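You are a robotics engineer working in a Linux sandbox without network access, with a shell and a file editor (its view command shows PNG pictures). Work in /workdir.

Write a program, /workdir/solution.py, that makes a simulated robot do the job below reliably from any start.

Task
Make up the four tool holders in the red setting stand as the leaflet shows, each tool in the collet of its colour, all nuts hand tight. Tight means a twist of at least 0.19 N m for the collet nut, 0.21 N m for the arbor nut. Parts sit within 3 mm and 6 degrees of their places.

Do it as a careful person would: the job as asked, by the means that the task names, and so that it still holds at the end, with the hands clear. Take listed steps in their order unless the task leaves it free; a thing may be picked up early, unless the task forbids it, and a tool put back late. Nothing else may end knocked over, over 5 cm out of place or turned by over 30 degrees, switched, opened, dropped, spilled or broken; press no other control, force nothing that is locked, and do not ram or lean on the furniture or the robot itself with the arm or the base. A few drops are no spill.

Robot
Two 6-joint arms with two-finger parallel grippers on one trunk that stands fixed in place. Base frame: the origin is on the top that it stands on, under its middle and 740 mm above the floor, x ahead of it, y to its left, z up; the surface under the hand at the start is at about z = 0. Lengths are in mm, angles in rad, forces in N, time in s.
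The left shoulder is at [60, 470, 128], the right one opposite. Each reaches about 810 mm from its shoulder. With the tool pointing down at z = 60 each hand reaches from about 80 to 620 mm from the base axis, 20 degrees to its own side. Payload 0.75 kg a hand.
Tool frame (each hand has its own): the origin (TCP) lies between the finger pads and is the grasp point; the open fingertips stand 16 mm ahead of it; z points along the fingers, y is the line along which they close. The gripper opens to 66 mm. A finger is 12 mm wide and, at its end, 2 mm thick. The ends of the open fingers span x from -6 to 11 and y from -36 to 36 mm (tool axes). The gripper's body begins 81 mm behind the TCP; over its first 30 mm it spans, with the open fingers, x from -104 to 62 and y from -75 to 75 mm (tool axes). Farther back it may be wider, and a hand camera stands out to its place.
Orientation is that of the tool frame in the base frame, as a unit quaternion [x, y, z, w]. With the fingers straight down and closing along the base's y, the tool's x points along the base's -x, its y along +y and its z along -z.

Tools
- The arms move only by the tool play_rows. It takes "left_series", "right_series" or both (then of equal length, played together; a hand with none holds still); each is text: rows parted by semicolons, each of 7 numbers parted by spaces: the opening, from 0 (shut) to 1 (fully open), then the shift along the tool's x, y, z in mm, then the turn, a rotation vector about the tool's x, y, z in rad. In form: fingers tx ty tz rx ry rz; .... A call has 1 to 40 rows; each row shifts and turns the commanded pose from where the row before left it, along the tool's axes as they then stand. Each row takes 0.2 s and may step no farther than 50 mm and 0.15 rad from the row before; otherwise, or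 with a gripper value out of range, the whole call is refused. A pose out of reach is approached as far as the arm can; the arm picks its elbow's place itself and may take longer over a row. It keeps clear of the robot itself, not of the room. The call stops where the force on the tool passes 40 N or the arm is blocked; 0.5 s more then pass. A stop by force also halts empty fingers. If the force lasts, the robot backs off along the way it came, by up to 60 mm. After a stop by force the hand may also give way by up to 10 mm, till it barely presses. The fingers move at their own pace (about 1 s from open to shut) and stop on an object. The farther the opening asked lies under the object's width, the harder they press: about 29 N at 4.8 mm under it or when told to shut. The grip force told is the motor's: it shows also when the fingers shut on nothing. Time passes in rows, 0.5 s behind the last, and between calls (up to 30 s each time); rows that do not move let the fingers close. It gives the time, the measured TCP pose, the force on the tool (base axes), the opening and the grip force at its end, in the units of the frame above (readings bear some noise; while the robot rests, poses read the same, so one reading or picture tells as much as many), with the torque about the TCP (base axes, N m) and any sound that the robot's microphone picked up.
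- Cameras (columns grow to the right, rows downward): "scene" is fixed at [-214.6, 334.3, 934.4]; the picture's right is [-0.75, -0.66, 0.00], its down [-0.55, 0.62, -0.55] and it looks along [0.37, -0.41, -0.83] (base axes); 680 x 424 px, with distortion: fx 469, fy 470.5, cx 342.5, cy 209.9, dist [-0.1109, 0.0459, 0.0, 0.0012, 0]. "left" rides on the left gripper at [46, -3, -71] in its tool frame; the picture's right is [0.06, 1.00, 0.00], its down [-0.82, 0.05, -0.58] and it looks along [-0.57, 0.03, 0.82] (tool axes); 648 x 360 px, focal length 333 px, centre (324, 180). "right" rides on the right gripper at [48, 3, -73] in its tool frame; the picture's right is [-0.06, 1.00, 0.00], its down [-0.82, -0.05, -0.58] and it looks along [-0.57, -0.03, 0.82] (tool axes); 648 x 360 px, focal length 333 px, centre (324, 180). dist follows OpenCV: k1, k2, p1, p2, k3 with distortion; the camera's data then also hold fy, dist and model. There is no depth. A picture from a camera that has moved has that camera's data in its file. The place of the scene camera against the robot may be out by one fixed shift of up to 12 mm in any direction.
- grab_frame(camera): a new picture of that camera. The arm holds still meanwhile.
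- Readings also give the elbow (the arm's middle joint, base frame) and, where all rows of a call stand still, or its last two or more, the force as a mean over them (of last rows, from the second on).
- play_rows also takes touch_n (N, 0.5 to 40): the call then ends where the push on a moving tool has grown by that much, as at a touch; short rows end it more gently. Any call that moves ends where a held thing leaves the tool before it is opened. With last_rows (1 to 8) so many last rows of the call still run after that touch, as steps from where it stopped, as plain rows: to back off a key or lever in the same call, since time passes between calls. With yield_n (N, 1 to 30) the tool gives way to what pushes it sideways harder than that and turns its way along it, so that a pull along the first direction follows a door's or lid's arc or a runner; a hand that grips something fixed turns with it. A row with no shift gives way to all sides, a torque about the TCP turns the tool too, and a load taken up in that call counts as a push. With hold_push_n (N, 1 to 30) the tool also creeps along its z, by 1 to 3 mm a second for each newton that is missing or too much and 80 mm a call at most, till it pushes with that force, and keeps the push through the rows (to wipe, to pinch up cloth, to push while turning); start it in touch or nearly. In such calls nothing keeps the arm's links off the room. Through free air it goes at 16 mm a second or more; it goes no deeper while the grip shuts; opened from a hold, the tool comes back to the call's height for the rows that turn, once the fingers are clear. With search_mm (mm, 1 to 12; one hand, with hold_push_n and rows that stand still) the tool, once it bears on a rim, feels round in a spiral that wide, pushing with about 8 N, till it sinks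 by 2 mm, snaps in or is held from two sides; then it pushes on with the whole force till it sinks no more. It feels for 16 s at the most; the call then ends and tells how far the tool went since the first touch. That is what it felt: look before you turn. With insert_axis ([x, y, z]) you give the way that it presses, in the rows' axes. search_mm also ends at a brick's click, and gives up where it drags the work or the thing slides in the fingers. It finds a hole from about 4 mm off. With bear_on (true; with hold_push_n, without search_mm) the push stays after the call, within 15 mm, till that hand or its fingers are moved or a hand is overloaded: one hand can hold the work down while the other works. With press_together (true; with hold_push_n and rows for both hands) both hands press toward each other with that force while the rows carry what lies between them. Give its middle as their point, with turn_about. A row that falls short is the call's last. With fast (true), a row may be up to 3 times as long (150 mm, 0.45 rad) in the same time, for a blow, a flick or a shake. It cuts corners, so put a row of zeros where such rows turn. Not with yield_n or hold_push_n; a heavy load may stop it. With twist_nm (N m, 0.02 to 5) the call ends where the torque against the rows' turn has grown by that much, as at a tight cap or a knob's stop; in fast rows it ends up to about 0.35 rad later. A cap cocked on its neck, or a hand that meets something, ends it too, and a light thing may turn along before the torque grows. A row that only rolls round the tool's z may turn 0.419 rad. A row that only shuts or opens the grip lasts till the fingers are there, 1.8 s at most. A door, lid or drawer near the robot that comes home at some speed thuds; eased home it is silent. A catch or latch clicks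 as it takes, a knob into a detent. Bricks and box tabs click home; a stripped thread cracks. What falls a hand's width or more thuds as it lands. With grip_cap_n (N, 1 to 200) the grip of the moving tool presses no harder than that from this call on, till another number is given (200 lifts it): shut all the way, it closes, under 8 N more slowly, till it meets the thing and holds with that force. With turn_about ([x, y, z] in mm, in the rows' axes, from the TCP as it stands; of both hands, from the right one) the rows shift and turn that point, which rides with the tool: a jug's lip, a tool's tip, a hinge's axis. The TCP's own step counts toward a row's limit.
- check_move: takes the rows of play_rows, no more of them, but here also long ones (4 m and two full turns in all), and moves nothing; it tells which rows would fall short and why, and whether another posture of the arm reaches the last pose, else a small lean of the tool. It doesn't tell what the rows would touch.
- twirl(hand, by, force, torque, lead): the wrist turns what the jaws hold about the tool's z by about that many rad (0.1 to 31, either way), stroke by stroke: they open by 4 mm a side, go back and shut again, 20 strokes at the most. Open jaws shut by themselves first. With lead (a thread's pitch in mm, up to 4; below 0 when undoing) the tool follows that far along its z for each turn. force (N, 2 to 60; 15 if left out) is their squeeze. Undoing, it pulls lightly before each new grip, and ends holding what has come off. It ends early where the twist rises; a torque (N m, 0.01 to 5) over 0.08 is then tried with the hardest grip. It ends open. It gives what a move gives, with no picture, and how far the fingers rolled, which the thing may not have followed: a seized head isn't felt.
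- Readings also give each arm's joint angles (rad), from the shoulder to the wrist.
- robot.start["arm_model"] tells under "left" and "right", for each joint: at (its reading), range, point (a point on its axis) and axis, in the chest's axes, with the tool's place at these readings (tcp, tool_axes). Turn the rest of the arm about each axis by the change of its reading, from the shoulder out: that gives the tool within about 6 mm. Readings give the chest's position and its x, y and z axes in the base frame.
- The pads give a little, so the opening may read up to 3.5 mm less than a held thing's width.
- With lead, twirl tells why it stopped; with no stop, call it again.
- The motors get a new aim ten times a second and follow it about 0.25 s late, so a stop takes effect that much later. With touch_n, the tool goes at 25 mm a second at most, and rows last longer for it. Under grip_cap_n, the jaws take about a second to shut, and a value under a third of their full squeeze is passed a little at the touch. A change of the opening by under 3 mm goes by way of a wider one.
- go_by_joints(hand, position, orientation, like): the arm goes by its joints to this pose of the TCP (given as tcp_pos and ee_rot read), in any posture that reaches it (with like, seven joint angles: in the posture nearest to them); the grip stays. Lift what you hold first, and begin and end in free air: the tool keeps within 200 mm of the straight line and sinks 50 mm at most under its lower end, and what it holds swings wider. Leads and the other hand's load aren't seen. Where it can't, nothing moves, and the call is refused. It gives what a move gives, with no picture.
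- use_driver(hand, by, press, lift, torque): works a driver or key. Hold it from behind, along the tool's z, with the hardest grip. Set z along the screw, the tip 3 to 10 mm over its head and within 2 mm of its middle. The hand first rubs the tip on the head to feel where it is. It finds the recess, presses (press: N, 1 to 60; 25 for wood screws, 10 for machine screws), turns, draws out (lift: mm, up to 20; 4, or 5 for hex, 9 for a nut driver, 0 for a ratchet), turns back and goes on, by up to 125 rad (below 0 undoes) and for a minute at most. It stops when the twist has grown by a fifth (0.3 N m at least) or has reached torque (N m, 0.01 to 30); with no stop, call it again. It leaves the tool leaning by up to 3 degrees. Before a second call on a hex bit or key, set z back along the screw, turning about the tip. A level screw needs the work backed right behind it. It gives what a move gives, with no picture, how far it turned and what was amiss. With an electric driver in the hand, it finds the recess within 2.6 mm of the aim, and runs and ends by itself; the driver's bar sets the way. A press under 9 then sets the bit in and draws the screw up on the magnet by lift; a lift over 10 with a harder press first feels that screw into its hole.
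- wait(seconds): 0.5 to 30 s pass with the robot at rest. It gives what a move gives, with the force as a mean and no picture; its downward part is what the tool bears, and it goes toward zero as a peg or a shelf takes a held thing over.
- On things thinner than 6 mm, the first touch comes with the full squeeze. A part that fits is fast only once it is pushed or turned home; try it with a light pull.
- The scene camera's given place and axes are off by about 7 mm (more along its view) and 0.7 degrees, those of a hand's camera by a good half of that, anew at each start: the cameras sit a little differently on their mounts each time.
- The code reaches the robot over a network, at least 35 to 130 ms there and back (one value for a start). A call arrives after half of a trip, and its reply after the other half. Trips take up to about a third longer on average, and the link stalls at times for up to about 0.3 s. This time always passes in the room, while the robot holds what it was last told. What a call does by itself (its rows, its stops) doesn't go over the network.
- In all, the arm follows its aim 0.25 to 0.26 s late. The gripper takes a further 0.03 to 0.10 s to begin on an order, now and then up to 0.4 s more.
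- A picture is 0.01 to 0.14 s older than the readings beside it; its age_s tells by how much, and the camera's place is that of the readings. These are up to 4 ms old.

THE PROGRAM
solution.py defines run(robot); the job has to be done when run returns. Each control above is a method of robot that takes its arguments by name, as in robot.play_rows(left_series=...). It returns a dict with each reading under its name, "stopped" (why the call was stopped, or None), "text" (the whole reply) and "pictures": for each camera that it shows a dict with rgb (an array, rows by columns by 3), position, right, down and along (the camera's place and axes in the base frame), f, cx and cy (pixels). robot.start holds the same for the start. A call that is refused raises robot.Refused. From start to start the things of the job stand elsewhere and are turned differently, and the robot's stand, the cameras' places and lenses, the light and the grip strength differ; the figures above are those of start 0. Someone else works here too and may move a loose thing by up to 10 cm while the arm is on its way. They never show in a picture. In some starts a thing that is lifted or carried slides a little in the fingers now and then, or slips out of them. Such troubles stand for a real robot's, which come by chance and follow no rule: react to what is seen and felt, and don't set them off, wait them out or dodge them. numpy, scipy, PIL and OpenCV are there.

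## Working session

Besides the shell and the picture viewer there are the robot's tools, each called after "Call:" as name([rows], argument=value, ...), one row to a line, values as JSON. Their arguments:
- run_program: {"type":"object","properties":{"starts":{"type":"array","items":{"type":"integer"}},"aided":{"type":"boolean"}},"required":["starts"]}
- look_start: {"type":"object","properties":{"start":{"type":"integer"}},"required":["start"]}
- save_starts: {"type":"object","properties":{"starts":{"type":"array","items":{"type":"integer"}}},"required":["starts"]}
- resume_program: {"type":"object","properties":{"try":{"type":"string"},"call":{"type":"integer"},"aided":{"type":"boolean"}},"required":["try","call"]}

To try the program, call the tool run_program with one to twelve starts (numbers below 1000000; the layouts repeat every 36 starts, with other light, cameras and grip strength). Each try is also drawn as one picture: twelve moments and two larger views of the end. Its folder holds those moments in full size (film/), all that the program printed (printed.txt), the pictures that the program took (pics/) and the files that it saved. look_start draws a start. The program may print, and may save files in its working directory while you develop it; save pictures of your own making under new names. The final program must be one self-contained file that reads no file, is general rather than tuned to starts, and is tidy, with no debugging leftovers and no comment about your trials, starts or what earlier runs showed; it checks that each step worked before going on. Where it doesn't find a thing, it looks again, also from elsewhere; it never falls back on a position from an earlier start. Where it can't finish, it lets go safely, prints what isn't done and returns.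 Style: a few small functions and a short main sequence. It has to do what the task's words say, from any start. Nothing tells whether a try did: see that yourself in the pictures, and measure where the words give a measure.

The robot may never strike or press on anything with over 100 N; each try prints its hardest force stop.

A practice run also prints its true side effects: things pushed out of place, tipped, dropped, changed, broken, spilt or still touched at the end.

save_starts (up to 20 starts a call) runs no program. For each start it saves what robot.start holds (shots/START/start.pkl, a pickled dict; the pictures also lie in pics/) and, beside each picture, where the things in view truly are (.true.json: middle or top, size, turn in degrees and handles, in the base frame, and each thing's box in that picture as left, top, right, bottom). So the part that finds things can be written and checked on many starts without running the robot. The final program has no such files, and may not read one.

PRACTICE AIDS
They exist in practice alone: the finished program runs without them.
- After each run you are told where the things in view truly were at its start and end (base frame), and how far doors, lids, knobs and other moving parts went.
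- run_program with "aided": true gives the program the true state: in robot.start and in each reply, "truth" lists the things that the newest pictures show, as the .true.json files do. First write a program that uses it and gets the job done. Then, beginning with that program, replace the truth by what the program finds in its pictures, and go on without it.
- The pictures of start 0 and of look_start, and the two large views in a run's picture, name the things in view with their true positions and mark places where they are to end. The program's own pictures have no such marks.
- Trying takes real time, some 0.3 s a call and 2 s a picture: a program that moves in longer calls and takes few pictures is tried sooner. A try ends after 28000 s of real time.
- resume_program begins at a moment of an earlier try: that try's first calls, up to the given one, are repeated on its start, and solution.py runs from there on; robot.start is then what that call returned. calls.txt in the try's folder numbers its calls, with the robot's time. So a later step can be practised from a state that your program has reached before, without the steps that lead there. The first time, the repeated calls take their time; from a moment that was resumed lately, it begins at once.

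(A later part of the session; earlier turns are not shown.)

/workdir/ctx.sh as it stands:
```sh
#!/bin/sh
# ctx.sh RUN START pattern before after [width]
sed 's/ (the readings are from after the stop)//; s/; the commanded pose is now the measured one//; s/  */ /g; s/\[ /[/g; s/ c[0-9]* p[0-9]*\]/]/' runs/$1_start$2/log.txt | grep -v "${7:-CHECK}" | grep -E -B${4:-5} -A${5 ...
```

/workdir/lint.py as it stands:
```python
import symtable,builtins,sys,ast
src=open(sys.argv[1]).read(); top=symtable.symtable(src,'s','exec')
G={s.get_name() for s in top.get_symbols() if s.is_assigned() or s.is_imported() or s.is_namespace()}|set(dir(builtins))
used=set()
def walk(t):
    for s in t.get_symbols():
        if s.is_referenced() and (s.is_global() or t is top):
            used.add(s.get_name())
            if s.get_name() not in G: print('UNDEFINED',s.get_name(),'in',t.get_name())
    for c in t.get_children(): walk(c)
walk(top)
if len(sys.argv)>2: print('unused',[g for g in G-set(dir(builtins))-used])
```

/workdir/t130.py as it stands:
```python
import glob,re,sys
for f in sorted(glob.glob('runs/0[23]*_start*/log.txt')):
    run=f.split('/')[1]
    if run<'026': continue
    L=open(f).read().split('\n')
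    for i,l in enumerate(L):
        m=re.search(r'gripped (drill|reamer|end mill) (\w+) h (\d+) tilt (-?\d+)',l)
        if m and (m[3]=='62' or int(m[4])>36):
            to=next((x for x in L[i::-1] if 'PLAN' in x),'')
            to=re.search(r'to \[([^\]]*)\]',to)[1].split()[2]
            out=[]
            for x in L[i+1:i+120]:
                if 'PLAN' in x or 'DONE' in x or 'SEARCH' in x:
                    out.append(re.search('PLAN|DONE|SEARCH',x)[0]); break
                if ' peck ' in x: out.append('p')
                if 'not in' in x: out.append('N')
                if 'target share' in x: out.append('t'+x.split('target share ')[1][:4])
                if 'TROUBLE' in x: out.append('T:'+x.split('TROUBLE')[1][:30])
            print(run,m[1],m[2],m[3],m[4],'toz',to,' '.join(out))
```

Call:
run_program(starts=[119,120,121,122,123,124,125,126,127,128], aided=true)

```text
start 119: the program ran to its end; ended at 1571 s after 1599 calls; force stops 0; side effects: none; picture: runs/038_start119/film.png
truly, at the start (base frame, mm): collet chuck middle [207.0, -72.0, 22.0], turned 21.0 degrees; yellow collet middle [172.0, -164.0, 17.0], turned 155.0 degrees; collet chuck middle [398.0, 32.0, 22.0], turned -15.0 degrees; blue collet middle [416.0, -564.0, 17.0], turned 36.0 degrees; reamer middle [453.0, -323.0, 58.0], turned -90.0 degrees; collet chuck middle [241.0, 360.0, 22.0], turned -5.0 degrees; green collet middle [391.0, -150.0, 17.0], turned 174.0 degrees; brush arbor middle [507.0, 321.0, 23.0], turned -133.0 degrees; spacer sleeve middle [250.0, -295.0, 32.0], turned -90.0 degrees; deburring brush middle [250.0, -365.0, 31.0], turned -90.0 degrees; brush washer middle [250.0, -438.0, 29.0], turned -90.0 degrees; collet nut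 middle [333.0, -323.0, 35.0], turned -90.0 degrees; collet nut middle [346.0, -403.0, 35.0], turned 100.0 degrees; collet nut middle [330.0, -487.0, 35.0], turned 106.0 degrees; arbor nut middle [250.0, -497.0, 31.0], turned -90.0 degrees; holder carrier middle [365.0, 202.0, 40.0], turned -98.0 degrees
truly, at the end (base frame, mm): collet chuck middle [295.0, -113.0, 77.0], turned 89.0 degrees; yellow collet middle [295.0, 58.0, 135.0], turned 149.0 degrees; drill middle [295.0, 58.0, 166.0], turned -29.0 degrees; collet chuck middle [295.0, 57.0, 77.0], turned -91.0 degrees; blue collet middle [296.0, -27.0, 135.0], turned 90.0 degrees; reamer middle [296.0, -27.0, 168.0], turned -2.0 degrees; collet chuck middle [295.0, -27.0, 77.0], turned 89.0 degrees; green collet middle [295.0, -113.0, 135.0], turned -160.0 degrees; end mill middle [295.0, -113.0, 160.0], turned 143.0 degrees; brush arbor middle [295.0, -197.0, 91.0], turned -91.0 degrees; deburring brush middle [295.0, -197.0, 141.0], turned -70.0 degrees; brush washer middle [295.0, -197.0, 152.0], turned -78.0 degrees; collet nut middle [295.0, -27.0, 142.0], turned 96.0 degrees; collet nut middle [295.0, 57.0, 142.0], turned -76.0 degrees; collet nut middle [295.0, -113.0, 142.0], turned -68.0 degrees; arbor nut middle [295.0, -197.0, 164.0], turned 124.0 degrees
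Starting over: the blue collet has slipped out
Starting over: the right arm cannot reach
Starting over: injected
All four holders are made up.

start 120: the program ran to its end; ended at 2045 s after 1815 calls; force stops 0; side effects: none; picture: runs/038_start120/film.png
truly, at the start (base frame, mm): collet chuck middle [126.0, 89.0, 22.0], turned 76.0 degrees; yellow collet middle [380.0, -363.0, 17.0], turned -126.0 degrees; drill middle [417.0, -603.0, 56.0], turned -93.0 degrees; collet chuck middle [231.0, 277.0, 22.0], turned -171.0 degrees; blue collet middle [438.0, -254.0, 17.0], turned -161.0 degrees; reamer middle [424.0, -459.0, 58.0], turned -93.0 degrees; collet chuck middle [376.0, 24.0, 23.0], turned -166.0 degrees; green collet middle [578.0, -572.0, 17.0], turned -149.0 degrees; end mill middle [420.0, -531.0, 50.0], turned -93.0 degrees; brush arbor middle [452.0, 195.0, 22.0], turned 77.0 degrees; spacer sleeve middle [222.0, -421.0, 32.0], turned -93.0 degrees; deburring brush middle [219.0, -491.0, 31.0], turned -93.0 degrees; brush washer middle [215.0, -564.0, 29.0], turned -93.0 degrees; collet nut middle [304.0, -453.0, 35.0], turned -93.0 degrees; collet nut middle [300.0, -525.0, 35.0], turned -93.0 degrees; collet nut middle [335.0, -595.0, 35.0], turned 21.0 degrees
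truly, at the end (base frame, mm): collet chuck middle [295.0, -128.0, 77.0], turned -91.0 degrees; yellow collet middle [295.0, -42.0, 135.0], turned -58.0 degrees; drill middle [295.0, -42.0, 166.0], turned -87.0 degrees; collet chuck middle [295.0, -42.0, 77.0], turned 89.0 degrees; blue collet middle [295.0, -128.0, 135.0], turned -101.0 degrees; reamer middle [295.0, -128.0, 168.0], turned -131.0 degrees; collet chuck middle [295.0, -212.0, 77.0], turned 89.0 degrees; green collet middle [295.0, -212.0, 135.0], turned -59.0 degrees; end mill middle [295.0, -212.0, 160.0], turned 2.0 degrees; brush arbor middle [295.0, -297.0, 91.0], turned 89.0 degrees; deburring brush middle [295.0, -297.0, 141.0], turned -87.0 degrees; brush washer middle [295.0, -297.0, 152.0], turned 18.0 degrees; collet nut middle [295.0, -128.0, 142.0], turned 93.0 degrees; collet nut middle [295.0, -212.0, 142.0], turned 100.0 degrees; collet nut middle [295.0, -42.0, 142.0], turned -92.0 degrees; arbor nut middle [295.0, -297.0, 164.0], turned 146.0 degrees
Starting over: the right arm was stopped on its way
Starting over: injected
Starting over: injected
All four holders are made up.

start 121: the program ran to its end; ended at 1605 s after 1586 calls; force stops 0; side effects: none; picture: runs/038_start121/film.png
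truly, at the start (base frame, mm): collet chuck middle [192.0, 109.0, 21.0], turned 38.0 degrees; yellow collet middle [414.0, 15.0, 17.0], turned -2.0 degrees; drill middle [453.0, -367.0, 56.0], turned -90.0 degrees; collet chuck middle [214.0, 234.0, 22.0], turned -121.0 degrees; reamer middle [453.0, -223.0, 58.0], turned -90.0 degrees; collet chuck middle [399.0, 250.0, 22.0], turned 41.0 degrees; green collet middle [108.0, -174.0, 17.0], turned 144.0 degrees; end mill middle [453.0, -295.0, 50.0], turned -90.0 degrees; brush arbor middle [427.0, 381.0, 22.0], turned -82.0 degrees; spacer sleeve middle [250.0, -195.0, 32.0], turned -90.0 degrees; deburring brush middle [250.0, -265.0, 31.0], turned -90.0 degrees; brush washer middle [250.0, -338.0, 29.0], turned -90.0 degrees; collet nut middle [333.0, -223.0, 35.0], turned -90.0 degrees; collet nut middle [333.0, -295.0, 35.0], turned -90.0 degrees; collet nut middle [353.0, -362.0, 35.0], turned -121.0 degrees; arbor nut middle [250.0, -397.0, 31.0], turned -90.0 degrees
truly, at the end (base frame, mm): collet chuck middle [295.0, 72.0, 77.0], turned -91.0 degrees; yellow collet middle [295.0, 158.0, 135.0], turned -1.0 degrees; drill middle [295.0, 158.0, 166.0], turned -174.0 degrees; collet chuck middle [295.0, -13.0, 77.0], turned 89.0 degrees; blue collet middle [294.0, 72.0, 135.0], turned 93.0 degrees; reamer middle [294.0, 72.0, 168.0], turned 151.0 degrees; collet chuck middle [295.0, 158.0, 77.0], turned -91.0 degrees; end mill middle [296.0, -13.0, 160.0], turned 39.0 degrees; brush arbor middle [295.0, -98.0, 91.0], turned -91.0 degrees; spacer sleeve middle [295.0, -98.0, 126.0], turned -137.0 degrees; deburring brush middle [295.0, -98.0, 141.0], turned -77.0 degrees; brush washer middle [295.0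, -97.0, 152.0], turned -78.0 degrees; collet nut middle [295.0, 158.0, 142.0], turned 171.0 degrees; collet nut middle [295.0, 72.0, 142.0], turned 165.0 degrees; collet nut middle [295.0, -13.0, 142.0], turned 50.0 degrees; arbor nut middle [295.0, -98.0, 164.0], turned 104.0 degrees
Starting over: injected
Starting over: injected
All four holders are made up.

start 122: the program ran to its end; ended at 1913 s after 1744 calls; force stops 0; side effects: none; picture: runs/038_start122/film.png
truly, at the start (base frame, mm): collet chuck middle [172.0, 172.0, 22.0], turned -172.0 degrees; yellow collet middle [366.0, 140.0, 17.0], turned 82.0 degrees; drill middle [412.0, -304.0, 56.0], turned -85.0 degrees; collet chuck middle [347.0, 524.0, 22.0], turned 80.0 degrees; blue collet middle [618.0, -168.0, 17.0], turned 46.0 degrees; reamer middle [399.0, -161.0, 58.0], turned -85.0 degrees; collet chuck middle [460.0, 566.0, 22.0], turned 20.0 degrees; end mill middle [406.0, -232.0, 50.0], turned -85.0 degrees; brush arbor middle [324.0, 443.0, 22.0], turned 117.0 degrees; spacer sleeve middle [220.0, -160.0, 32.0], turned -2.0 degrees; deburring brush middle [201.0, -221.0, 31.0], turned -85.0 degrees; brush washer middle [208.0, -294.0, 29.0], turned -85.0 degrees; collet nut middle [279.0, -151.0, 35.0], turned 179.0 degrees; collet nut middle [286.0, -243.0, 35.0], turned -85.0 degrees; collet nut middle [293.0, -315.0, 35.0], turned -85.0 degrees; arbor nut middle [213.0, -353.0, 31.0], turned -85.0 degrees
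truly, at the end (base frame, mm): collet chuck middle [295.0, 88.0, 77.0], turned -91.0 degrees; yellow collet middle [294.0, 257.0, 135.0], turned -151.0 degrees; drill middle [295.0, 257.0, 166.0], turned 145.0 degrees; collet chuck middle [295.0, 172.0, 77.0], turned 89.0 degrees; blue collet middle [295.0, 172.0, 135.0], turned 15.0 degrees; reamer middle [295.0, 173.0, 168.0], turned -147.0 degrees; collet chuck middle [295.0, 257.0, 77.0], turned -91.0 degrees; green collet middle [294.0, 88.0, 135.0], turned 150.0 degrees; end mill middle [294.0, 89.0, 160.0], turned -93.0 degrees; brush arbor middle [295.0, 2.0, 91.0], turned -91.0 degrees; spacer sleeve middle [295.0, 3.0, 126.0], turned -4.0 degrees; deburring brush middle [295.0, 2.0, 141.0], turned -88.0 degrees; brush washer middle [295.0, 3.0, 152.0], turned -75.0 degrees; collet nut middle [295.0, 88.0, 142.0], turned 22.0 degrees; collet nut middle [295.0, 257.0, 142.0], turned 131.0 degrees; collet nut middle [295.0, 172.0, 142.0], turned 149.0 degrees
Starting over: injected
Starting over: the reamer was not where it had been
Starting over: injected
All four holders are made up.

start 123: the program ran to its end; ended at 1332 s after 1339 calls; force stops 0; side effects: none; picture: runs/038_start123/film.png
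truly, at the start (base frame, mm): collet chuck middle [396.0, 278.0, 22.0], turned 101.0 degrees; yellow collet middle [402.0, -322.0, 17.0], turned 40.0 degrees; drill middle [453.0, -567.0, 56.0], turned -90.0 degrees; collet chuck middle [295.0, 259.0, 22.0], turned -26.0 degrees; blue collet middle [390.0, -243.0, 17.0], turned -19.0 degrees; reamer middle [453.0, -423.0, 58.0], turned -90.0 degrees; collet chuck middle [173.0, -175.0, 22.0], turned -119.0 degrees; green collet middle [175.0, -615.0, 17.0], turned 11.0 degrees; end mill middle [453.0, -495.0, 50.0], turned -90.0 degrees; brush arbor middle [240.0, 67.0, 22.0], turned 127.0 degrees; spacer sleeve middle [250.0, -395.0, 32.0], turned -90.0 degrees; deburring brush middle [250.0, -465.0, 31.0], turned -90.0 degrees; brush washer middle [250.0, -538.0, 29.0], turned -90.0 degrees; collet nut middle [333.0, -423.0, 35.0], turned -90.0 degrees; collet nut middle [333.0, -495.0, 35.0], turned -90.0 degrees; collet nut middle [363.0, -556.0, 35.0], turned 96.0 degrees
truly, at the end (base frame, mm): collet chuck middle [295.0, -128.0, 77.0], turned -91.0 degrees; yellow collet middle [295.0, -42.0, 135.0], turned 47.0 degrees; drill middle [295.0, -42.0, 166.0], turned -64.0 degrees; collet chuck middle [295.0, -42.0, 77.0], turned 89.0 degrees; blue collet middle [295.0, -128.0, 135.0], turned -1.0 degrees; reamer middle [296.0, -128.0, 168.0], turned -33.0 degrees; collet chuck middle [295.0, -212.0, 77.0], turned -91.0 degrees; green collet middle [295.0, -212.0, 135.0], turned 68.0 degrees; end mill middle [296.0, -212.0, 160.0], turned 8.0 degrees; brush arbor middle [295.0, -298.0, 91.0], turned -91.0 degrees; spacer sleeve middle [295.0, -298.0, 126.0], turned 27.0 degrees; deburring brush middle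 [295.0, -298.0, 141.0], turned -54.0 degrees; brush washer middle [295.0, -298.0, 152.0], turned -40.0 degrees; collet nut middle [295.0, -128.0, 142.0], turned 110.0 degrees; collet nut middle [295.0, -212.0, 142.0], turned 89.0 degrees; collet nut middle [295.0, -42.0, 142.0], turned -152.0 degrees
Starting over: the right arm cannot reach
Starting over: injected
All four holders are made up.

start 124: the program ran to its end; ended at 1532 s after 1549 calls; force stops 0; side effects: none; picture: runs/038_start124/film.png
truly, at the start (base frame, mm): collet chuck middle [246.0, 248.0, 22.0], turned -60.0 degrees; yellow collet middle [199.0, -242.0, 17.0], turned 3.0 degrees; collet chuck middle [344.0, 410.0, 22.0], turned 38.0 degrees; blue collet middle [90.0, -283.0, 17.0], turned 158.0 degrees; reamer middle [448.0, -350.0, 58.0], turned -82.0 degrees; collet chuck middle [391.0, 38.0, 22.0], turned 138.0 degrees; green collet middle [412.0, -108.0, 17.0], turned -133.0 degrees; end mill middle [458.0, -421.0, 50.0], turned -82.0 degrees; brush arbor middle [474.0, 353.0, 22.0], turned -40.0 degrees; spacer sleeve middle [270.0, -346.0, 32.0], turned -57.0 degrees; deburring brush middle [263.0, -421.0, 31.0], turned 53.0 degrees; collet nut middle [329.0, -366.0, 35.0], turned -82.0 degrees; collet nut middle [339.0, -438.0, 35.0], turned -82.0 degrees; collet nut middle [412.0, -454.0, 35.0], turned -115.0 degrees; arbor nut middle [436.0, -527.0, 31.0], turned -83.0 degrees; holder carrier middle [371.0, 266.0, 40.0], turned -94.0 degrees
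truly, at the end (base frame, mm): collet chuck middle [295.0, 57.0, 77.0], turned -91.0 degrees; yellow collet middle [295.0, 57.0, 135.0], turned 8.0 degrees; drill middle [295.0, 57.0, 166.0], turned -10.0 degrees; collet chuck middle [295.0, -112.0, 77.0], turned 89.0 degrees; blue collet middle [295.0, -28.0, 135.0], turned 132.0 degrees; reamer middle [295.0, -28.0, 168.0], turned -1.0 degrees; collet chuck middle [295.0, -27.0, 77.0], turned 89.0 degrees; green collet middle [295.0, -112.0, 135.0], turned -129.0 degrees; end mill middle [295.0, -113.0, 160.0], turned 13.0 degrees; brush arbor middle [295.0, -197.0, 91.0], turned -91.0 degrees; deburring brush middle [295.0, -197.0, 141.0], turned 103.0 degrees; brush washer middle [295.0, -197.0, 152.0], turned -25.0 degrees; collet nut middle [295.0, -27.0, 142.0], turned 118.0 degrees; collet nut middle [295.0, -112.0, 142.0], turned 96.0 degrees; collet nut middle [295.0, 57.0, 142.0], turned 87.0 degrees; arbor nut middle [295.0, -197.0, 164.0], turned 117.0 degrees
Starting over: the fingers missed the arbor
Starting over: the right arm cannot reach
Starting over: injected
All four holders are made up.

start 125: the program ran to its end; ended at 2054 s after 2024 calls; force stops 0; side effects: none; picture: runs/038_start125/film.png
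truly, at the start (base frame, mm): collet chuck middle [131.0, 285.0, 22.0], turned -98.0 degrees; yellow collet middle [333.0, -611.0, 17.0], turned 176.0 degrees; drill middle [421.0, -488.0, 56.0], turned -91.0 degrees; collet chuck middle [437.0, 231.0, 22.0], turned -96.0 degrees; blue collet middle [179.0, -585.0, 17.0], turned 140.0 degrees; reamer middle [423.0, -344.0, 58.0], turned -91.0 degrees; collet chuck middle [416.0, -24.0, 22.0], turned 168.0 degrees; green collet middle [413.0, -120.0, 17.0], turned 171.0 degrees; end mill middle [422.0, -416.0, 50.0], turned -91.0 degrees; brush arbor middle [162.0, 41.0, 22.0], turned 55.0 degrees; spacer sleeve middle [220.0, -313.0, 32.0], turned -91.0 degrees; deburring brush middle [220.0, -383.0, 31.0], turned -91.0 degrees; brush washer middle [219.0, -456.0, 29.0], turned -91.0 degrees; collet nut middle [303.0, -342.0, 35.0], turned -91.0 degrees; collet nut middle [343.0, -410.0, 35.0], turned -15.0 degrees; collet nut middle [301.0, -486.0, 35.0], turned -91.0 degrees
truly, at the end (base frame, mm): collet chuck middle [295.0, 57.0, 77.0], turned 89.0 degrees; yellow collet middle [295.0, 57.0, 135.0], turned -89.0 degrees; drill middle [294.0, 57.0, 166.0], turned 148.0 degrees; collet chuck middle [295.0, -112.0, 77.0], turned 89.0 degrees; blue collet middle [294.0, -27.0, 135.0], turned -92.0 degrees; reamer middle [294.0, -27.0, 168.0], turned -18.0 degrees; collet chuck middle [295.0, -27.0, 77.0], turned -91.0 degrees; green collet middle [295.0, -112.0, 135.0], turned 179.0 degrees; end mill middle [295.0, -112.0, 160.0], turned -57.0 degrees; brush arbor middle [295.0, -197.0, 91.0], turned -91.0 degrees; deburring brush middle [295.0, -198.0, 141.0], turned -77.0 degrees; brush washer middle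 [295.0, -198.0, 152.0], turned -54.0 degrees; collet nut middle [295.0, -112.0, 142.0], turned 66.0 degrees; collet nut middle [295.0, -27.0, 142.0], turned 134.0 degrees; collet nut middle [295.0, 57.0, 142.0], turned 75.0 degrees; arbor nut middle [295.0, -197.0, 164.0], turned 130.0 degrees
Starting over: the chuck was not where it had been
Starting over: injected
Starting over: the fingers missed the drill
Starting over: injected
All four holders are made up.

start 126: the program ran to its end; ended at 1585 s after 1593 calls; force stops 0; side effects: none; picture: runs/038_start126/film.png
truly, at the start (base frame, mm): collet chuck middle [169.0, 302.0, 22.0], turned -70.0 degrees; yellow collet middle [367.0, -558.0, 17.0], turned 43.0 degrees; drill middle [435.0, -432.0, 56.0], turned -89.0 degrees; collet chuck middle [384.0, 259.0, 22.0], turned -80.0 degrees; blue collet middle [176.0, -135.0, 17.0], turned 142.0 degrees; reamer middle [432.0, -288.0, 58.0], turned -89.0 degrees; collet chuck middle [209.0, -32.0, 22.0], turned 4.0 degrees; green collet middle [399.0, -151.0, 17.0], turned -7.0 degrees; end mill middle [433.0, -360.0, 50.0], turned -89.0 degrees; brush arbor middle [168.0, 125.0, 22.0], turned -117.0 degrees; spacer sleeve middle [390.0, -286.0, 32.0], turned -111.0 degrees; deburring brush middle [230.0, -333.0, 31.0], turned -89.0 degrees; brush washer middle [318.0, -379.0, 29.0], turned -23.0 degrees; collet nut middle [388.0, -396.0, 35.0], turned -160.0 degrees; collet nut middle [326.0, -307.0, 35.0], turned -60.0 degrees; collet nut middle [318.0, -453.0, 35.0], turned -119.0 degrees
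truly, at the end (base frame, mm): collet chuck middle [295.0, 107.0, 77.0], turned -91.0 degrees; yellow collet middle [295.0, 106.0, 135.0], turned 117.0 degrees; drill middle [295.0, 106.0, 166.0], turned 178.0 degrees; collet chuck middle [295.0, 22.0, 77.0], turned -91.0 degrees; blue collet middle [295.0, 22.0, 135.0], turned 145.0 degrees; reamer middle [295.0, 22.0, 168.0], turned -42.0 degrees; collet chuck middle [295.0, -62.0, 77.0], turned -91.0 degrees; green collet middle [294.0, -62.0, 135.0], turned 61.0 degrees; end mill middle [295.0, -62.0, 160.0], turned 56.0 degrees; brush arbor middle [295.0, -148.0, 91.0], turned -91.0 degrees; spacer sleeve middle [295.0, -148.0, 126.0], turned -60.0 degrees; deburring brush middle [295.0, -148.0, 141.0], turned -46.0 degrees; brush washer middle [295.0, -148.0, 152.0], turned 36.0 degrees; collet nut middle [295.0, 107.0, 142.0], turned 17.0 degrees; collet nut middle [295.0, -62.0, 142.0], turned 102.0 degrees; collet nut middle [295.0, 22.0, 142.0], turned 62.0 degrees
Starting over: injected
Starting over: the drill has slipped out
Starting over: injected
Starting over: the right arm was stopped on its way
All four holders are made up.

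start 127: the program ran to its end; ended at 1774 s after 1846 calls; force stops 0; side effects: none; picture: runs/038_start127/film.png
truly, at the start (base frame, mm): collet chuck middle [121.0, 257.0, 22.0], turned -47.0 degrees; yellow collet middle [50.0, -163.0, 17.0], turned 125.0 degrees; drill middle [426.0, -434.0, 56.0], turned -84.0 degrees; collet chuck middle [404.0, 386.0, 22.0], turned -92.0 degrees; blue collet middle [326.0, -209.0, 17.0], turned -130.0 degrees; reamer middle [411.0, -291.0, 58.0], turned -84.0 degrees; collet chuck middle [142.0, -13.0, 22.0], turned 142.0 degrees; green collet middle [595.0, -275.0, 17.0], turned -38.0 degrees; brush arbor middle [409.0, 267.0, 22.0], turned 122.0 degrees; spacer sleeve middle [206.0, -284.0, 32.0], turned -84.0 degrees; deburring brush middle [213.0, -354.0, 31.0], turned -84.0 degrees; brush washer middle [221.0, -426.0, 29.0], turned -84.0 degrees; collet nut middle [363.0, -313.0, 35.0], turned -173.0 degrees; collet nut middle [299.0, -375.0, 35.0], turned -84.0 degrees; collet nut middle [306.0, -447.0, 35.0], turned -84.0 degrees; arbor nut middle [227.0, -485.0, 31.0], turned -84.0 degrees
truly, at the end (base frame, mm): collet chuck middle [245.0, -62.0, 77.0], turned -91.0 degrees; yellow collet middle [245.0, 107.0, 135.0], turned 59.0 degrees; drill middle [245.0, 107.0, 166.0], turned 147.0 degrees; collet chuck middle [245.0, 108.0, 77.0], turned -91.0 degrees; reamer middle [245.0, 22.0, 168.0], turned 24.0 degrees; collet chuck middle [245.0, 23.0, 77.0], turned -91.0 degrees; green collet middle [245.0, -62.0, 135.0], turned 84.0 degrees; end mill middle [245.0, -62.0, 160.0], turned -32.0 degrees; brush arbor middle [245.0, -147.0, 91.0], turned 89.0 degrees; spacer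 sleeve middle [245.0, -147.0, 126.0], turned -130.0 degrees; deburring brush middle [245.0, -147.0, 141.0], turned -61.0 degrees; brush washer middle [245.0, -147.0, 152.0], turned -71.0 degrees; collet nut middle [245.0, 23.0, 142.0], turned 20.0 degrees; collet nut middle [245.0, -62.0, 142.0], turned 89.0 degrees; collet nut middle [245.0, 108.0, 142.0], turned 161.0 degrees; arbor nut middle [245.0, -147.0, 164.0], turned 145.0 degrees
Starting over: the yellow collet was not where it had been
Starting over: the right arm cannot reach
Starting over: injected
Starting over: the right arm was stopped on its way
All four holders are made up.

start 128: the program ran to its end; ended at 1775 s after 1845 calls; force stops 0; side effects: none; picture: runs/038_start128/film.png
truly, at the start (base frame, mm): collet chuck middle [191.0, 170.0, 23.0], turned -14.0 degrees; yellow collet middle [343.0, -31.0, 17.0], turned 32.0 degrees; drill middle [429.0, -452.0, 56.0], turned -91.0 degrees; collet chuck middle [252.0, 406.0, 22.0], turned -81.0 degrees; blue collet middle [245.0, -551.0, 17.0], turned 37.0 degrees; reamer middle [432.0, -308.0, 58.0], turned -91.0 degrees; collet chuck middle [94.0, 176.0, 22.0], turned -50.0 degrees; green collet middle [37.0, -172.0, 17.0], turned 63.0 degrees; end mill middle [430.0, -380.0, 50.0], turned -91.0 degrees; brush arbor middle [348.0, 121.0, 22.0], turned -157.0 degrees; spacer sleeve middle [392.0, -342.0, 32.0], turned 70.0 degrees; deburring brush middle [228.0, -345.0, 31.0], turned -91.0 degrees; brush washer middle [226.0, -418.0, 29.0], turned -91.0 degrees; collet nut middle [312.0, -305.0, 35.0], turned -91.0 degrees; collet nut middle [298.0, -384.0, 35.0], turned -34.0 degrees; collet nut middle [372.0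, -431.0, 35.0], turned 24.0 degrees
truly, at the end (base frame, mm): collet chuck middle [245.0, -63.0, 77.0], turned -91.0 degrees; yellow collet middle [245.0, 108.0, 135.0], turned 0.0 degrees; drill middle [245.0, 108.0, 166.0], turned 153.0 degrees; collet chuck middle [245.0, 108.0, 77.0], turned -91.0 degrees; reamer middle [245.0, 22.0, 168.0], turned 108.0 degrees; collet chuck middle [245.0, 22.0, 77.0], turned 89.0 degrees; green collet middle [245.0, -63.0, 135.0], turned 68.0 degrees; end mill middle [245.0, -62.0, 160.0], turned -42.0 degrees; brush arbor middle [245.0, -147.0, 91.0], turned 89.0 degrees; spacer sleeve middle [245.0, -147.0, 126.0], turned 104.0 degrees; deburring brush middle [245.0, -147.0, 141.0], turned -22.0 degrees; brush washer middle [245.0, -147.0, 152.0], turned -80.0 degrees; collet nut middle [245.0, -63.0, 142.0], turned 71.0 degrees; collet nut middle [245.0, 22.0, 142.0], turned 145.0 degrees; collet nut middle [245.0, 108.0, 142.0], turned -135.0 degrees; arbor nut middle [245.0, -147.0, 164.0], turned 129.0 degrees
Starting over: the right arm cannot reach
Starting over: injected
Starting over: the right hand was stopped
All four holders are made up.
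```

```bash
cd /workdir; python summ.py 038 | cut -c1-170 | head -60; python t130.py | grep ^038; grep -h "gripped \(drill\|reamer\|end mill\)" runs/038_*/log.txt | awk '{for(i=1;i<=NF;i++) if($i=="h") print $(i+1), $(i+3)}' | sort | uniq -c; grep -c SHOVE runs/038_*/log.txt | tr '\n' ' '
```

```text
038_start119 done 17 1571.3 c1599 p163  cpu 200 rss 376 BAD ['TRUE arbor nut [251.0, -498.0, 89.0] yaw -88.0 tilt 0'] {'the blue collet has slipped out ': 1, 'left the to
038_start120 done 17 2045.1 c1815 p220  cpu 347 rss 391   {'left the tool': 1, 'the right arm was stopped on its way ': 1, 'SEARCH': 5, 'gone': 2, 'INJECTED DROP': 2, 'in
038_start121 done 17 1604.5 c1586 p160  cpu 174 rss 382   {'INJECTED DROP': 2, 'injected ': 2, 'SEARCH': 2} tw [0.52, 0.54, 0.54, 0.46]
038_start122 done 17 1912.8 c1744 p197  cpu 205 rss 393   {'INJECTED DROP': 2, 'injected ': 2, 'SEARCH': 3, 'the reamer was not where it had been ': 1} tw [0.53, 0.63, 0.
038_start123 done 17 1332.2 c1339 p146  cpu 164 rss 396   {'the right arm cannot reach ': 1, 'INJECTED DROP': 1, 'injected ': 1, 'SEARCH': 1} tw [0.52, 0.49, 0.54, 0.39]
038_start124 done 17 1532.5 c1549 p161  cpu 213 rss 383 BAD ['TRUE arbor nut [437.0, -527.0, 86.0] yaw -82.0 tilt 0'] {'the fingers missed the arbor ': 1, 'SEARCH': 2, 't
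038_start125 done 17 2054.1 c2024 p237  cpu 276 rss 421   {'SEARCH': 5, 'the chuck was not where it had been ': 1, 'INJECTED DROP': 2, 'injected ': 2, 'the fingers missed
038_start126 done 17 1585.1 c1593 p160  cpu 216 rss 384   {'INJECTED DROP': 2, 'injected ': 2, 'SEARCH': 4, 'the drill has slipped out ': 1, 'left the tool': 2, 'the righ
038_start127 done 17 1773.9 c1846 p209  cpu 225 rss 376 BAD ['TRUE arbor nut [230.0, -485.0, 88.0] yaw -83.0 tilt 0'] {'SEARCH': 3, 'the yellow collet was not where it ha
038_start128 done 17 1774.6 c1845 p186  cpu 226 rss 388   {'the right arm cannot reach ': 1, 'INJECTED DROP': 1, 'injected ': 1, 'SEARCH': 2, 'left the tool': 1, 'the rig
038_start119 end mill right 62 -75 toz 118. t0.38 p DONE
038_start120 reamer right 62 -75 toz 118. t0.51 p DONE
038_start121 reamer left 62 -60 toz 118. t0.23 p DONE
038_start121 end mill right 62 -75 toz 118. t0.42 p DONE
038_start123 end mill right 62 -75 toz 118. t0.50 p DONE
038_start125 drill right 62 -90 toz 118. T: the fingers missed the drill  SEARCH
038_start125 drill right 62 -90 toz 118. t0.63 p DONE
038_start125 reamer right 62 -60 toz 118. t0.37 p DONE
038_start126 drill left 62 -75 toz 118. T: the drill has slipped out  SEARCH
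038_start126 drill left 62 -75 toz 118. t0.39 p DONE
038_start126 end mill left 62 -90 toz 118. t0.52 p DONE
038_start128 reamer right 62 -75 toz 118. t0.45 p DONE
      1 10 -120
      2 62 -60
      7 62 -75
      3 62 -90
      2 68 -36
      8 68 0
      1 68 12
      2 73 -45
      5 74 -36
      1 74 -48
      1 74 -60
      4 74 0
      3 74 24
      1 76 -48
      8 76 0
      4 76 12
      1 76 24
runs/038_start119/log.txt:0 runs/038_start120/log.txt:3 runs/038_start121/log.txt:0 runs/038_start122/log.txt:0 runs/038_start123/log.txt:0 runs/038_start124/log.txt:0 runs/038_start125/log.txt:0 runs/038_start126/log.txt:0 runs/038_start127/log.txt:0 runs/038_start128/log.txt:1 
```

```bash
cd /workdir && for s in 119 120 121 122 123 124 125 126 127 128; do echo "== $s"; awk '/INJECTED DROP/{f=1} /DONE/{if(f)print; f=0} f' runs/038_start$s/log.txt | grep "INJ\|PLAN\|gripped\|TROUBLE\|SHOVE\|DONE\|found\|peck" | cut -c1-130 | sed 's/  */ /g' | head -24; done | cut -c1-120 | head -150
```

```text
== 119
[ 856.1 c874 p116] INJECTED DROP end mill [290.59 -69.02 197.91]
[ 858.3 c876 p116] TROUBLE injected 
[ 876.5 c896 p119] found end mill 0.44 [225.77 -79.29 12.7 ] [-0.94 -0.27 -0.19]
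[ 892.5 c903 p120] PLAN end mill cost 12.0 take 6.2 from [223.82 -78.94 11.99] to [ 298.71 -111.36 118. ] [0. 0. 1.]
[ 905.2 c913 p121] gripped end mill right h 62 tilt -75 gap 10.6
[ 919.0 c931 p123] peck 0 0 [-0.85 0.35 23.64]
[ 929.1 c947 p124] DONE end mill 2
== 120
[1112.5 c940 p138] INJECTED DROP drill [287.73 -82.04 204.06]
[1115.0 c942 p138] TROUBLE injected 
[1131.3 c959 p141] found drill 0.35 [288.1 -83.56 55.63] [ 0.01 -0. 1. ]
[1137.2 c963 p142] PLAN drill cost 13.4 take 11.0 from [283.71 -82.88 56. ] to [293.07 -41.85 118. ] [0. 0. 1.]
[1156.0 c974 p143] gripped drill right h 74 tilt -60 gap 6.5
[1173.3 c997 p145] peck 0 0 [-0.11 0.29 24.61]
[1187.9 c1014 p146] DONE drill 0
[1212.5 c1040 p150] INJECTED DROP reamer [ 297.65 -167.57 205.36]
[1215.4 c1042 p150] TROUBLE injected 
[1299.5 c1131 p171] found reamer 0.45 [ 293.79 -169.76 58.21] [-0. -0. 1.]
[1306.5 c1135 p172] SHOVE reamer right cost 16.2 [49.78 4.65 0. ] tool [ 261.09 -172.7 87.62] [ 0.84 0. -0.54]
[1336.1 c1156 p174] found reamer 0.33 [ 343.36 -171.15 14.37] [ 0.96 0.18 -0.21]
[1351.8 c1164 p176] PLAN reamer cost 16.1 take 10.0 from [ 342.64 -170.95 15.04] to [ 293.5 -126.85 118. ] [0. 0. 1.]
[1369.2 c1176 p177] gripped reamer right h 62 tilt -75 gap 9.1
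[1389.8 c1198 p179] peck 0 0 [ 0.64 -0.28 23.2 ]
[1400.1 c1214 p180] DONE reamer 1
== 121
[ 685.9 c678 p94] INJECTED DROP reamer [301.68 33.23 206.41]
[ 688.1 c680 p94] TROUBLE injected 
[ 723.0 c715 p100] found reamer 0.46 [305.73 32.03 58.32] [-0.02 -0.01 1. ]
[ 735.8 c722 p101] PLAN reamer cost 25.3 take 17.1 from [303.8 31.67 58.93] to [292.05 73.52 118. ] [0. 0. 1.]
[ 745.9 c732 p102] gripped reamer left h 62 tilt -60 gap 8.5
[ 767.8 c760 p104] peck 0 0 [ 0.62 0.41 24.47]
[ 783.4 c779 p105] DONE reamer 1
[ 804.3 c804 p109] INJECTED DROP end mill [294.51 -51.09 196.32]
[ 806.6 c806 p109] TROUBLE injected 
[ 826.6 c826 p112] found end mill 0.34 [354.55 -61.22 12.8 ] [ 0.9 -0.41 -0.16]
[ 841.4 c833 p113] PLAN end mill cost 12.1 take 6.2 from [354.09 -59.5 12.24] to [292.98 -11.47 118. ] [0. 0. 1.]
[ 852.5 c843 p114] gripped end mill right h 62 tilt -75 gap 10.9
[ 869.5 c862 p116] peck 0 0 [-0.25 0.15 25.39]
[ 879.9 c878 p117] DONE end mill 2
== 122
[ 760.4 c656 p91] INJECTED DROP reamer [296.87 129.87 205.2 ]
[ 762.5 c658 p91] TROUBLE injected 
[ 904.8 c782 p120] found reamer 0.22 [285.31 124.39 34.07] [ 0. -0.01 1. ]
[ 939.6 c810 p127] found reamer 0.38 [297.69 129.9 61.53] [-0. -0. 1.]
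[ 939.6 c810 p127] TROUBLE the reamer was not where it had been 
[ 952.5 c819 p128] PLAN reamer cost 12.1 take 12.1 from [298.43 129.77 61.08] to [296.71 172.53 118. ] [0. 0. 1.]
[ 962.6 c829 p129] gripped reamer left h 76 tilt 0 gap 8.9
[ 981.3 c860 p131] peck 0 0 [ 0.54 -0.65 26.35]
[ 991.6 c876 p132] DONE reamer 1
[1018.5 c902 p136] INJECTED DROP end mill [290.6 48.58 199.04]
[1020.6 c904 p136] TROUBLE injected 
[1077.7 c957 p145] found end mill 0.38 [291.87 47.79 52.07] [-0.06 0.02 1. ]
[1093.3 c964 p146] PLAN end mill cost 29.9 take 19.5 from [293.45 48.11 52.1 ] to [297.27 87.53 118. ] [0. 0. 1.]
[1106.3 c978 p147] gripped end mill left h 73 tilt -45 gap 10.6
[1127.7 c1003 p149] peck 0 0 [ 0.69 -0.38 23.89]
[1137.5 c1017 p150] DONE end mill 2
== 123
[ 678.7 c724 p103] INJECTED DROP end mill [ 295.43 -249.54 197.88]
[ 680.8 c726 p103] TROUBLE injected 
[ 695.1 c743 p106] found end mill 0.36 [ 239.83 -236.56 13.33] [-0.98 -0.09 -0.2 ]
[ 703.1 c747 p107] PLAN end mill cost 12.2 take 6.4 from [ 239.45 -237.14 15.68] to [ 302.77 -210.01 118. ] [0. 0. 1.]
[ 716.6 c757 p108] gripped end mill right h 62 tilt -75 gap 10.5
[ 729.8 c775 p110] peck 0 0 [-0.03 0.08 23.54]
[ 739.3 c791 p111] DONE end mill 2
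== 124
[ 805.6 c821 p114] INJECTED DROP end mill [304.54 -69.83 196.25]
[ 807.6 c823 p114] TROUBLE injected 
[ 824.4 c840 p117] found end mill 0.31 [245.97 -77.84 16.3 ] [-0.92 -0.39 0.04]
[ 836.3 c844 p118] PLAN end mill cost 3.3 take 1.9 from [246.27 -78.31 19.74] to [ 294.53 -112.91 118. ] [0. 0. 1.]
[ 848.4 c858 p119] gripped end mill right h 68 tilt -36 gap 11.1
[ 860.3 c875 p121] peck 0 0 [-0.07 0.17 24.38]
[ 870.9 c891 p122] DONE end mill 2
== 125
[ 733.7 c703 p97] INJECTED DROP drill [292.54 19.51 199.8 ]
[ 736.7 c705 p97] TROUBLE injected 
[1005.3 c953 p151] found drill 0.39 [-16.31 89.34 2.28] [-0.35 -0.94 0.03]
[1010.8 c957 p152] PLAN drill cost 44.3 take 14.8 from [-15.85 88.99 3.84] to [160. -82.5 4. ] [-0. -1. 0.]
[1026.1 c973 p153] gripped drill left h 10 tilt -120 gap 6.4
[1053.2 c997 p156] PLAN drill cost 14.1 take 6.4 from [ 159.69 -133.11 3.9 ] to [296.63 58.3 118. ] [0. 0. 1.]
[1066.8 c1009 p157] gripped drill right h 62 tilt -90 gap 0.1
[1066.8 c1009 p157] TROUBLE the fingers missed the drill 
[1086.1 c1029 p160] found drill 0.34 [ 155.73 -132.06 2.92] [ 0.03 -1. -0.01]
[1101.6 c1036 p161] PLAN drill cost 14.1 take 6.4 from [ 156.41 -132.83 4.15] to [296.63 58.3 118. ] [0. 0. 1.]
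[1115.5 c1050 p162] gripped drill right h 62 tilt -90 gap 6.8
[1132.0 c1070 p164] peck 0 0 [ 0.5 -0.95 21.56]
[1146.5 c1087 p165] DONE drill 0
[1172.3 c1119 p169] INJECTED DROP reamer [283.75 -73.61 188.35]
[1174.8 c1121 p169] TROUBLE injected 
[1267.4 c1208 p188] found reamer 0.37 [284.84 -76.98 58.28] [-0.01 0.01 1. ]
[1273.5 c1212 p189] PLAN reamer cost 25.3 take 17.1 from [283.76 -76.2 58.28] to [297.27 -26.7 118. ] [0. 0. 1.]
[1289.6 c1226 p190] gripped reamer right h 62 tilt -60 gap 9.0
[1303.6 c1246 p192] peck 0 0 [ 0.83 1.1 26.54]
[1324.5 c1263 p193] DONE reamer 1
== 126
[ 613.8 c590 p85] INJECTED DROP drill [285.71 67.35 204.64]
[ 616.3 c592 p85] TROUBLE injected 
[ 634.5 c612 p88] found drill 0.39 [171.68 21.56 3.36] [-1. 0.04 0.05]
[ 642.4 c616 p89] PLAN drill cost 12.9 take 6.6 from [172.11 23.63 5.94] to [297.15 106.62 118. ] [0. 0. 1.]
[ 653.8 c626 p90] gripped drill left h 62 tilt -75 gap 6.5
[ 655.6 c628 p90] TROUBLE the drill has slipped out 
[ 675.3 c649 p93] found drill 0.34 [162.59 19.42 3.84] [-0.99 0.07 0.07]
[ 690.4 c656 p94] PLAN drill cost 13.7 take 7.4 from [163.37 21.87 7.15] to [297.15 106.62 118. ] [0. 0. 1.]
[ 703.2 c668 p95] gripped drill left h 62 tilt -75 gap 6.7
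[ 716.8 c684 p97] peck 0 0 [-0.1 -0.36 24. ]
[ 731.8 c703 p98] DONE drill 0
[ 787.6 c775 p107] INJECTED DROP end mill [309.59 -21.58 196.42]
[ 791.1 c777 p107] TROUBLE injected 
[ 810.5 c797 p110] found end mill 0.36 [414.59 -19.87 3.35] [0.44 0.9 0. ]
[ 820.8 c801 p111] PLAN end mill cost 18.3 take 11.1 from [414.6 -17.88 6.22] to [297.12 -63.38 118. ] [0. 0. 1.]
[ 839.9 c821 p112] gripped end mill left h 62 tilt -90 gap 10.4
[ 854.4 c837 p114] peck 0 0 [-1.37 -0.83 24.63]
[ 870.1 c856 p115] DONE end mill 2
== 127
[ 955.3 c1009 p132] INJECTED DROP end mill [ 256.93 -104.31 196.54]
[ 957.5 c1011 p132] TROUBLE injected 
[1065.0 c1130 p159] found end mill 0.45 [ 257.54 -105.75 49.79] [-0.01 0. 1. ]
[1072.2 c1134 p160] PLAN end mill cost 29.3 take 18.8 from [ 255.19 -106.91 50.26] to [246.95 -63.81 118. ] [0. 0. 1.]
[1080.4 c1144 p161] gripped end mill right h 73 tilt -45 gap 10.8
[1092.3 c1163 p163] peck 0 0 [-0.59 0.12 24.54]
[1101.3 c1179 p164] DONE end mill 2
== 128
[ 915.4 c955 p122] INJECTED DROP reamer [238.24 -15.97 206.36]
[ 917.6 c957 p122] TROUBLE injected 
[ 942.0 c986 p128] found reamer 0.37 [237.08 -15.77 58.15] [-0. 0. 1.]
[ 947.9 c990 p129] SHOVE reamer right cost 23.0 [-49.94 -2.5 0. ] tool [249.58 -14.92 94.2 ] [ 0.07 0.07 -1. ]
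[ 983.9 c1016 p131] found reamer 0.37 [177.66 -17.32 13.11] [-0.84 -0.49 -0.22]
[1004.8 c1025 p133] PLAN reamer cost 16.2 take 10.0 from [179.34 -23.71 16.24] to [242.33 25.04 118. ] [0. 0. 1.]
[1022.9 c1045 p134] gripped reamer right h 62 tilt -75 gap 8.3
[1041.0 c1074 p136] peck 0 0 [-0.38 -0.08 24.4 ]
[1054.0 c1091 p137] DONE reamer 1
```

```bash
cd /workdir && for s in 119 123 124 127 128; do ./ctx.sh 038 $s "cannot reach" 2 0 140; done; cat final.py; python final.py; python lint.py solution.py x; wc -l solution.py; grep -n "dbg\|trn(\|checkpoint\|open(\|pickle\|truth" solution.py | head; sed -n 1,200p solution.py
```

```text
[782.6] TRUE reamer [294.0, -28.0, 224.0] yaw -52.0 tilt 0 [174.0, 274.0]
[782.6] target share 0.44 [0.13 0.82 0.02]
[782.6] TROUBLE the right arm cannot reach 
[577.4] TRUE drill [295.0, -43.0, 222.0] yaw -14.0 tilt 1 [175.0, 270.0]
[577.4] target share 0.59 [0.61 0.5 0.02]
[577.4] TROUBLE the right arm cannot reach 
[732.5] TRUE reamer [293.0, -24.0, 235.0] yaw -39.0 tilt 1 [185.0, 285.0]
[732.5] target share 0.42 [0.02 0.52 -0.05]
[732.5] TROUBLE the right arm cannot reach 
[879.3] TRUE reamer [244.0, 24.0, 227.0] yaw -46.0 tilt 0 [177.0, 277.0]
[879.3] target share 0.79 [-1.47 0.46 -0.02]
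[879.3] TROUBLE the right arm cannot reach 
[816.4] TRUE drill [243.0, 109.0, 220.0] yaw 171.0 tilt 0 [172.0, 267.0]
[816.4] target share 0.40 [0.34 0.5 0. ]
[816.4] TROUBLE the right arm cannot reach 
"""Builds the clean solution.py from src/ (drops the development lines)."""
import glob, re, ast, sys
text = "".join(open(f).read() for f in sorted(glob.glob("src/[a-z]_*.py")))
lines = [l for l in text.split("\n") if not re.match(r"\s*(dbg|trn|checkpoint)\(", l)]
text = re.sub(r"\n{4,}", "\n\n\n", "\n".join(lines)).rstrip() + "\n"
ast.parse(text)
assert not re.search(r"\b(dbg|trn|checkpoint)\(|view\.n\b", text)
open(sys.argv[1] if len(sys.argv) > 1 else "solution.py", "w").write(text)
print(len(text.split("\n")), "lines")
2589 lines
UNDEFINED self in top
UNDEFINED self in top
UNDEFINED points in top
unused ['run']
2588 solution.py
1131:    def room_to_open(self, arm, joints):
1136:        opening = OPEN if self.room_to_open(arm, joints) else narrow
1137:        arm.opening = opening if self.room_to_open(arm, arm.joints) else min(arm.opening, opening)
"""Makes up the four tool holders in the red setting stand.

Both arms first calibrate their joints and hand cameras on the stand and survey the table. Each part is then
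looked at from close by, carried to its place in the leaflet's order and checked there.
Lengths are in mm, angles in rad. A pose is a 4 x 4 matrix; a part's z runs along its axis, upward when fitted.
"""
from contextlib import suppress
from functools import cached_property, lru_cache
from itertools import combinations_with_replacement

import cv2
import numpy as np
from scipy.optimize import least_squares
from scipy.spatial.transform import Rotation
from scipy.stats import gmean

X, Y, Z = 0, 1, 2
UP = np.array([0.0, 0.0, 1.0])


class Trouble(Exception):
    """A step did not work."""


class Lost(Exception):
    """A part that is needed is nowhere to be found."""


# ---------------------------------------------------------------- poses

def spin(axis, angle):
    """Pose(s) turned about one axis."""
    i, j = (axis + 1) % 3, (axis + 2) % 3
    pose = np.zeros(np.shape(angle) + (4, 4))
    pose[..., axis, axis] = pose[..., 3, 3] = 1
    pose[..., i, i] = pose[..., j, j] = np.cos(angle)
    pose[..., j, i] = np.sin(angle)
    pose[..., i, j] = -np.sin(angle)
    return pose


def shift(vector):
    pose = np.tile(np.eye(4), np.shape(vector)[:-1] + (1, 1))
    pose[..., :3, 3] = vector
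    return pose


def inverse(pose):
    return np.linalg.inv(pose)


def place(pose):
    return pose[..., :3, 3]


def carried(pose, points):
    """Points of a frame, given in the frame's parent."""
    return points @ np.swapaxes(pose[..., :3, :3], -1, -2) + pose[..., None, :3, 3]


def to_twist(pose):
    """A pose as rotation vector and shift."""
    return np.concatenate([Rotation.from_matrix(pose[..., :3, :3]).as_rotvec(), place(pose)], -1)


def from_twist(twist):
    pose = shift(twist[..., 3:])
    pose[..., :3, :3] = Rotation.from_rotvec(twist[..., :3]).as_matrix()
    return pose


def length(vector):
    return np.linalg.norm(vector, axis=-1)


def unit(vector):
    return vector / (length(vector)[..., None] + 1e-12)


def pointing(point, axis):
    """Pose(s) at a point with z along an axis."""
    axis = np.asarray(axis, float)
    lean = np.arctan2(length(axis[..., :2]), axis[..., 2])
    return shift(point) @ spin(Z, np.arctan2(axis[..., 1], axis[..., 0])) @ spin(Y, lean)


def grid(*axes):
    """All combinations of the given values, one per row."""
    return np.stack(np.meshgrid(*axes, indexing="ij"), -1).reshape(-1, len(axes)).astype(float)


def span(low, high, step):
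    return np.linspace(low, high, int(np.ceil(abs(high - low) / step)) + 1)


def circle(count):
    return np.arange(count) * 2 * np.pi / count


def spread(rows, count):
    """So many of the rows, as far from each other as can be by their first three columns."""
    chosen, distance = [0], length(rows[:, :3] - rows[0, :3])
    while len(chosen) < count:
        chosen.append(distance.argmax())
        distance = np.minimum(distance, length(rows[:, :3] - rows[chosen[-1], :3]))
    return rows[chosen]


# ---------------------------------------------------------------- shapes

# Look of each material: hue and its tolerance (degrees), range of saturation, range of brightness (table = 1).
MATERIALS = {
    "any": (0, 999, -1, 9, -1, 99),
    "steel": (0, 999, -1, 9, -1, 99),
    "dark": (0, 999, -1, 9, -1, 0.55),
    "white": (0, 999, -1, 0.2, 0.6, 99),
    "red": (4, 14, 0.45, 9, 0.15, 99),
    "wood": (32, 10, 0.22, 0.6, 0.5, 99),
    "yellow": (51, 14, 0.45, 9, 0.45, 99),
    "brass": (40, 15, 0.5, 9, 0.2, 99),
    "green": (115, 45, 0.28, 9, 0.15, 99),
    "teal": (180, 14, 0.25, 9, 0.15, 99),
    "blue": (224, 18, 0.3, 9, 0.15, 99),
}
NAMES = list(MATERIALS)
LOOKS = np.array(list(MATERIALS.values()), np.float32)


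class Solid:
    """A turned part. Its outline lists (radius, height, material from there on): outward, up and back in."""

    def __init__(self, *outline):
        self.start = np.array([corner[:2] for corner in outline], float)
        step = np.roll(self.start, -1, 0) - self.start
        self.size = length(step)
        self.way = unit(step)
        self.normal = self.way[:, ::-1] * [1, -1]
        self.offset = (self.normal * self.start).sum(1)
        self.material = np.array([NAMES.index(corner[2]) for corner in outline])
        self.radius, self.top = self.start.max(0)
        self.bottom = self.start[:, 1].min()
        self.middle = (self.top + self.bottom) / 2
        self.bound = np.hypot(self.radius, self.top - self.middle)
        self.skin = self.surface(2.0)

    def surface(self, step):
        """Points spread over the surface."""
        rings = np.vstack([a + span(0, size, step)[:, None] * way for a, way, size in zip(self.start, self.way, self.size)])
        points = [(r * np.cos(a), r * np.sin(a), h) for r, h in rings for a in circle(int(2 * np.pi * r / step) + 1)]
        return np.array(points)

    def holds(self, points):
        """Whether points lie well inside the material."""
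        inside = cv2.erode(cv2.fillPoly(np.zeros((200, 64), np.uint8), [np.round(self.start + [0, 80]).astype(np.int32)], 1), np.ones((5, 5)))
        return inside[np.clip(points[:, Z] + 80.5, 0, 199).astype(int), np.minimum(length(points[:, :2]) + 0.5, 63).astype(int)] > 0

    def cast(self, eye, rays):
        """Distance to the surface along unit rays (infinite for a miss) and the stretch of the outline that is hit."""
        out, up = self.normal.T
        a, b, c = (rays[:, :2] ** 2).sum(1)[:, None], rays[:, :2] @ eye[:2, None], eye[:2] @ eye[:2]
        u, v = self.offset - up * eye[2], up * rays[:, 2:]
        root = out ** 2 * (b * b - a * c) + 2 * b * u * v + a * u * u + c * v * v
        reach = -(out ** 2 * b + u * v + out * np.sqrt(np.abs(root))) / (out ** 2 * a - v * v + 1e-15)
        r = np.sqrt(np.abs(a * reach ** 2 + 2 * b * reach + c)) - self.start[:, 0]
        h = eye[2] + reach * rays[:, 2:] - self.start[:, 1]
        along = r * self.way[:, 0] + h * self.way[:, 1]
        hit = (root >= -1e-9) & (reach > 0) & (np.abs(r * out + h * up) < 0.01) & (along >= 0) & (along <= self.size)
        reach = np.where(hit, reach, np.inf)
        return reach.min(1), reach.argmin(1)

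    def edges(self, eye, step):
        """Points on rims and contours as seen from the eye, their tangents and the two stretches that meet there."""
        points, tangents, stretches = [], [], []
        for i, ((r, h), (out, up), way) in enumerate(zip(self.start, self.normal, self.way)):
            if r > 0:
                a = circle(int(np.clip(2 * np.pi * r / step, 12, 64)))
                points.append(np.c_[r * np.cos(a), r * np.sin(a), h + 0 * a])
                tangents.append(np.c_[-np.sin(a), np.cos(a), 0 * a])
                stretches.append(np.tile([i, (i - 1) % len(self.start)], (len(a), 1)))
            cosine = (self.offset[i] - up * eye[2]) / (out * length(eye[:2]) + 1e-9)
            if out > 0.3 and abs(cosine) < 1:
                count = int(np.clip(self.size[i] / step, 1, 16))
                line = self.start[i] + (np.arange(count)[:, None] + 0.5) / count * self.size[i] * way
                for a in np.arctan2(eye[1], eye[0]) + np.array([-1, 1]) * np.arccos(cosine):
                    points.append(line[:, [0, 0, 1]] * [np.cos(a), np.sin(a), 1])
                    tangents.append(np.tile(way[[0, 0, 1]] * [np.cos(a), np.sin(a), 1], (count, 1)))
                    stretches.append(np.full((count, 2), i))
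        return np.vstack(points), np.vstack(tangents), np.vstack(stretches)


def ring(inner, outer, height, wall, face):
    """A ring; its radii are given at the bottom and at the top."""
    return Solid((inner[0], 0, face), (outer[0], 0, wall), (outer[1], height, face), (inner[1], height, wall))


def holder(*nose):
    """A steep-taper holder; its origin lies on the face of the flange that rests on the pot."""
    return Solid((0, -70, "steel"), (4, -70, "steel"), (5.5, -67, "steel"), (5.5, -63, "steel"), (3.5, -61, "steel"),
                 (3.5, -53, "steel"), (8, -53, "steel"), (16.1, 0, "dark"), (22.75, 0, "dark"), (22.75, 19.9, "dark"),
                 *[(r, h, "steel") for r, h in nose])
```

```bash
cd /workdir && cp solution.py tmp/clean_039.py && md5sum solution.py
```

```text
1e24e6caecebba8ea4f83b7599098ce6  solution.py
```

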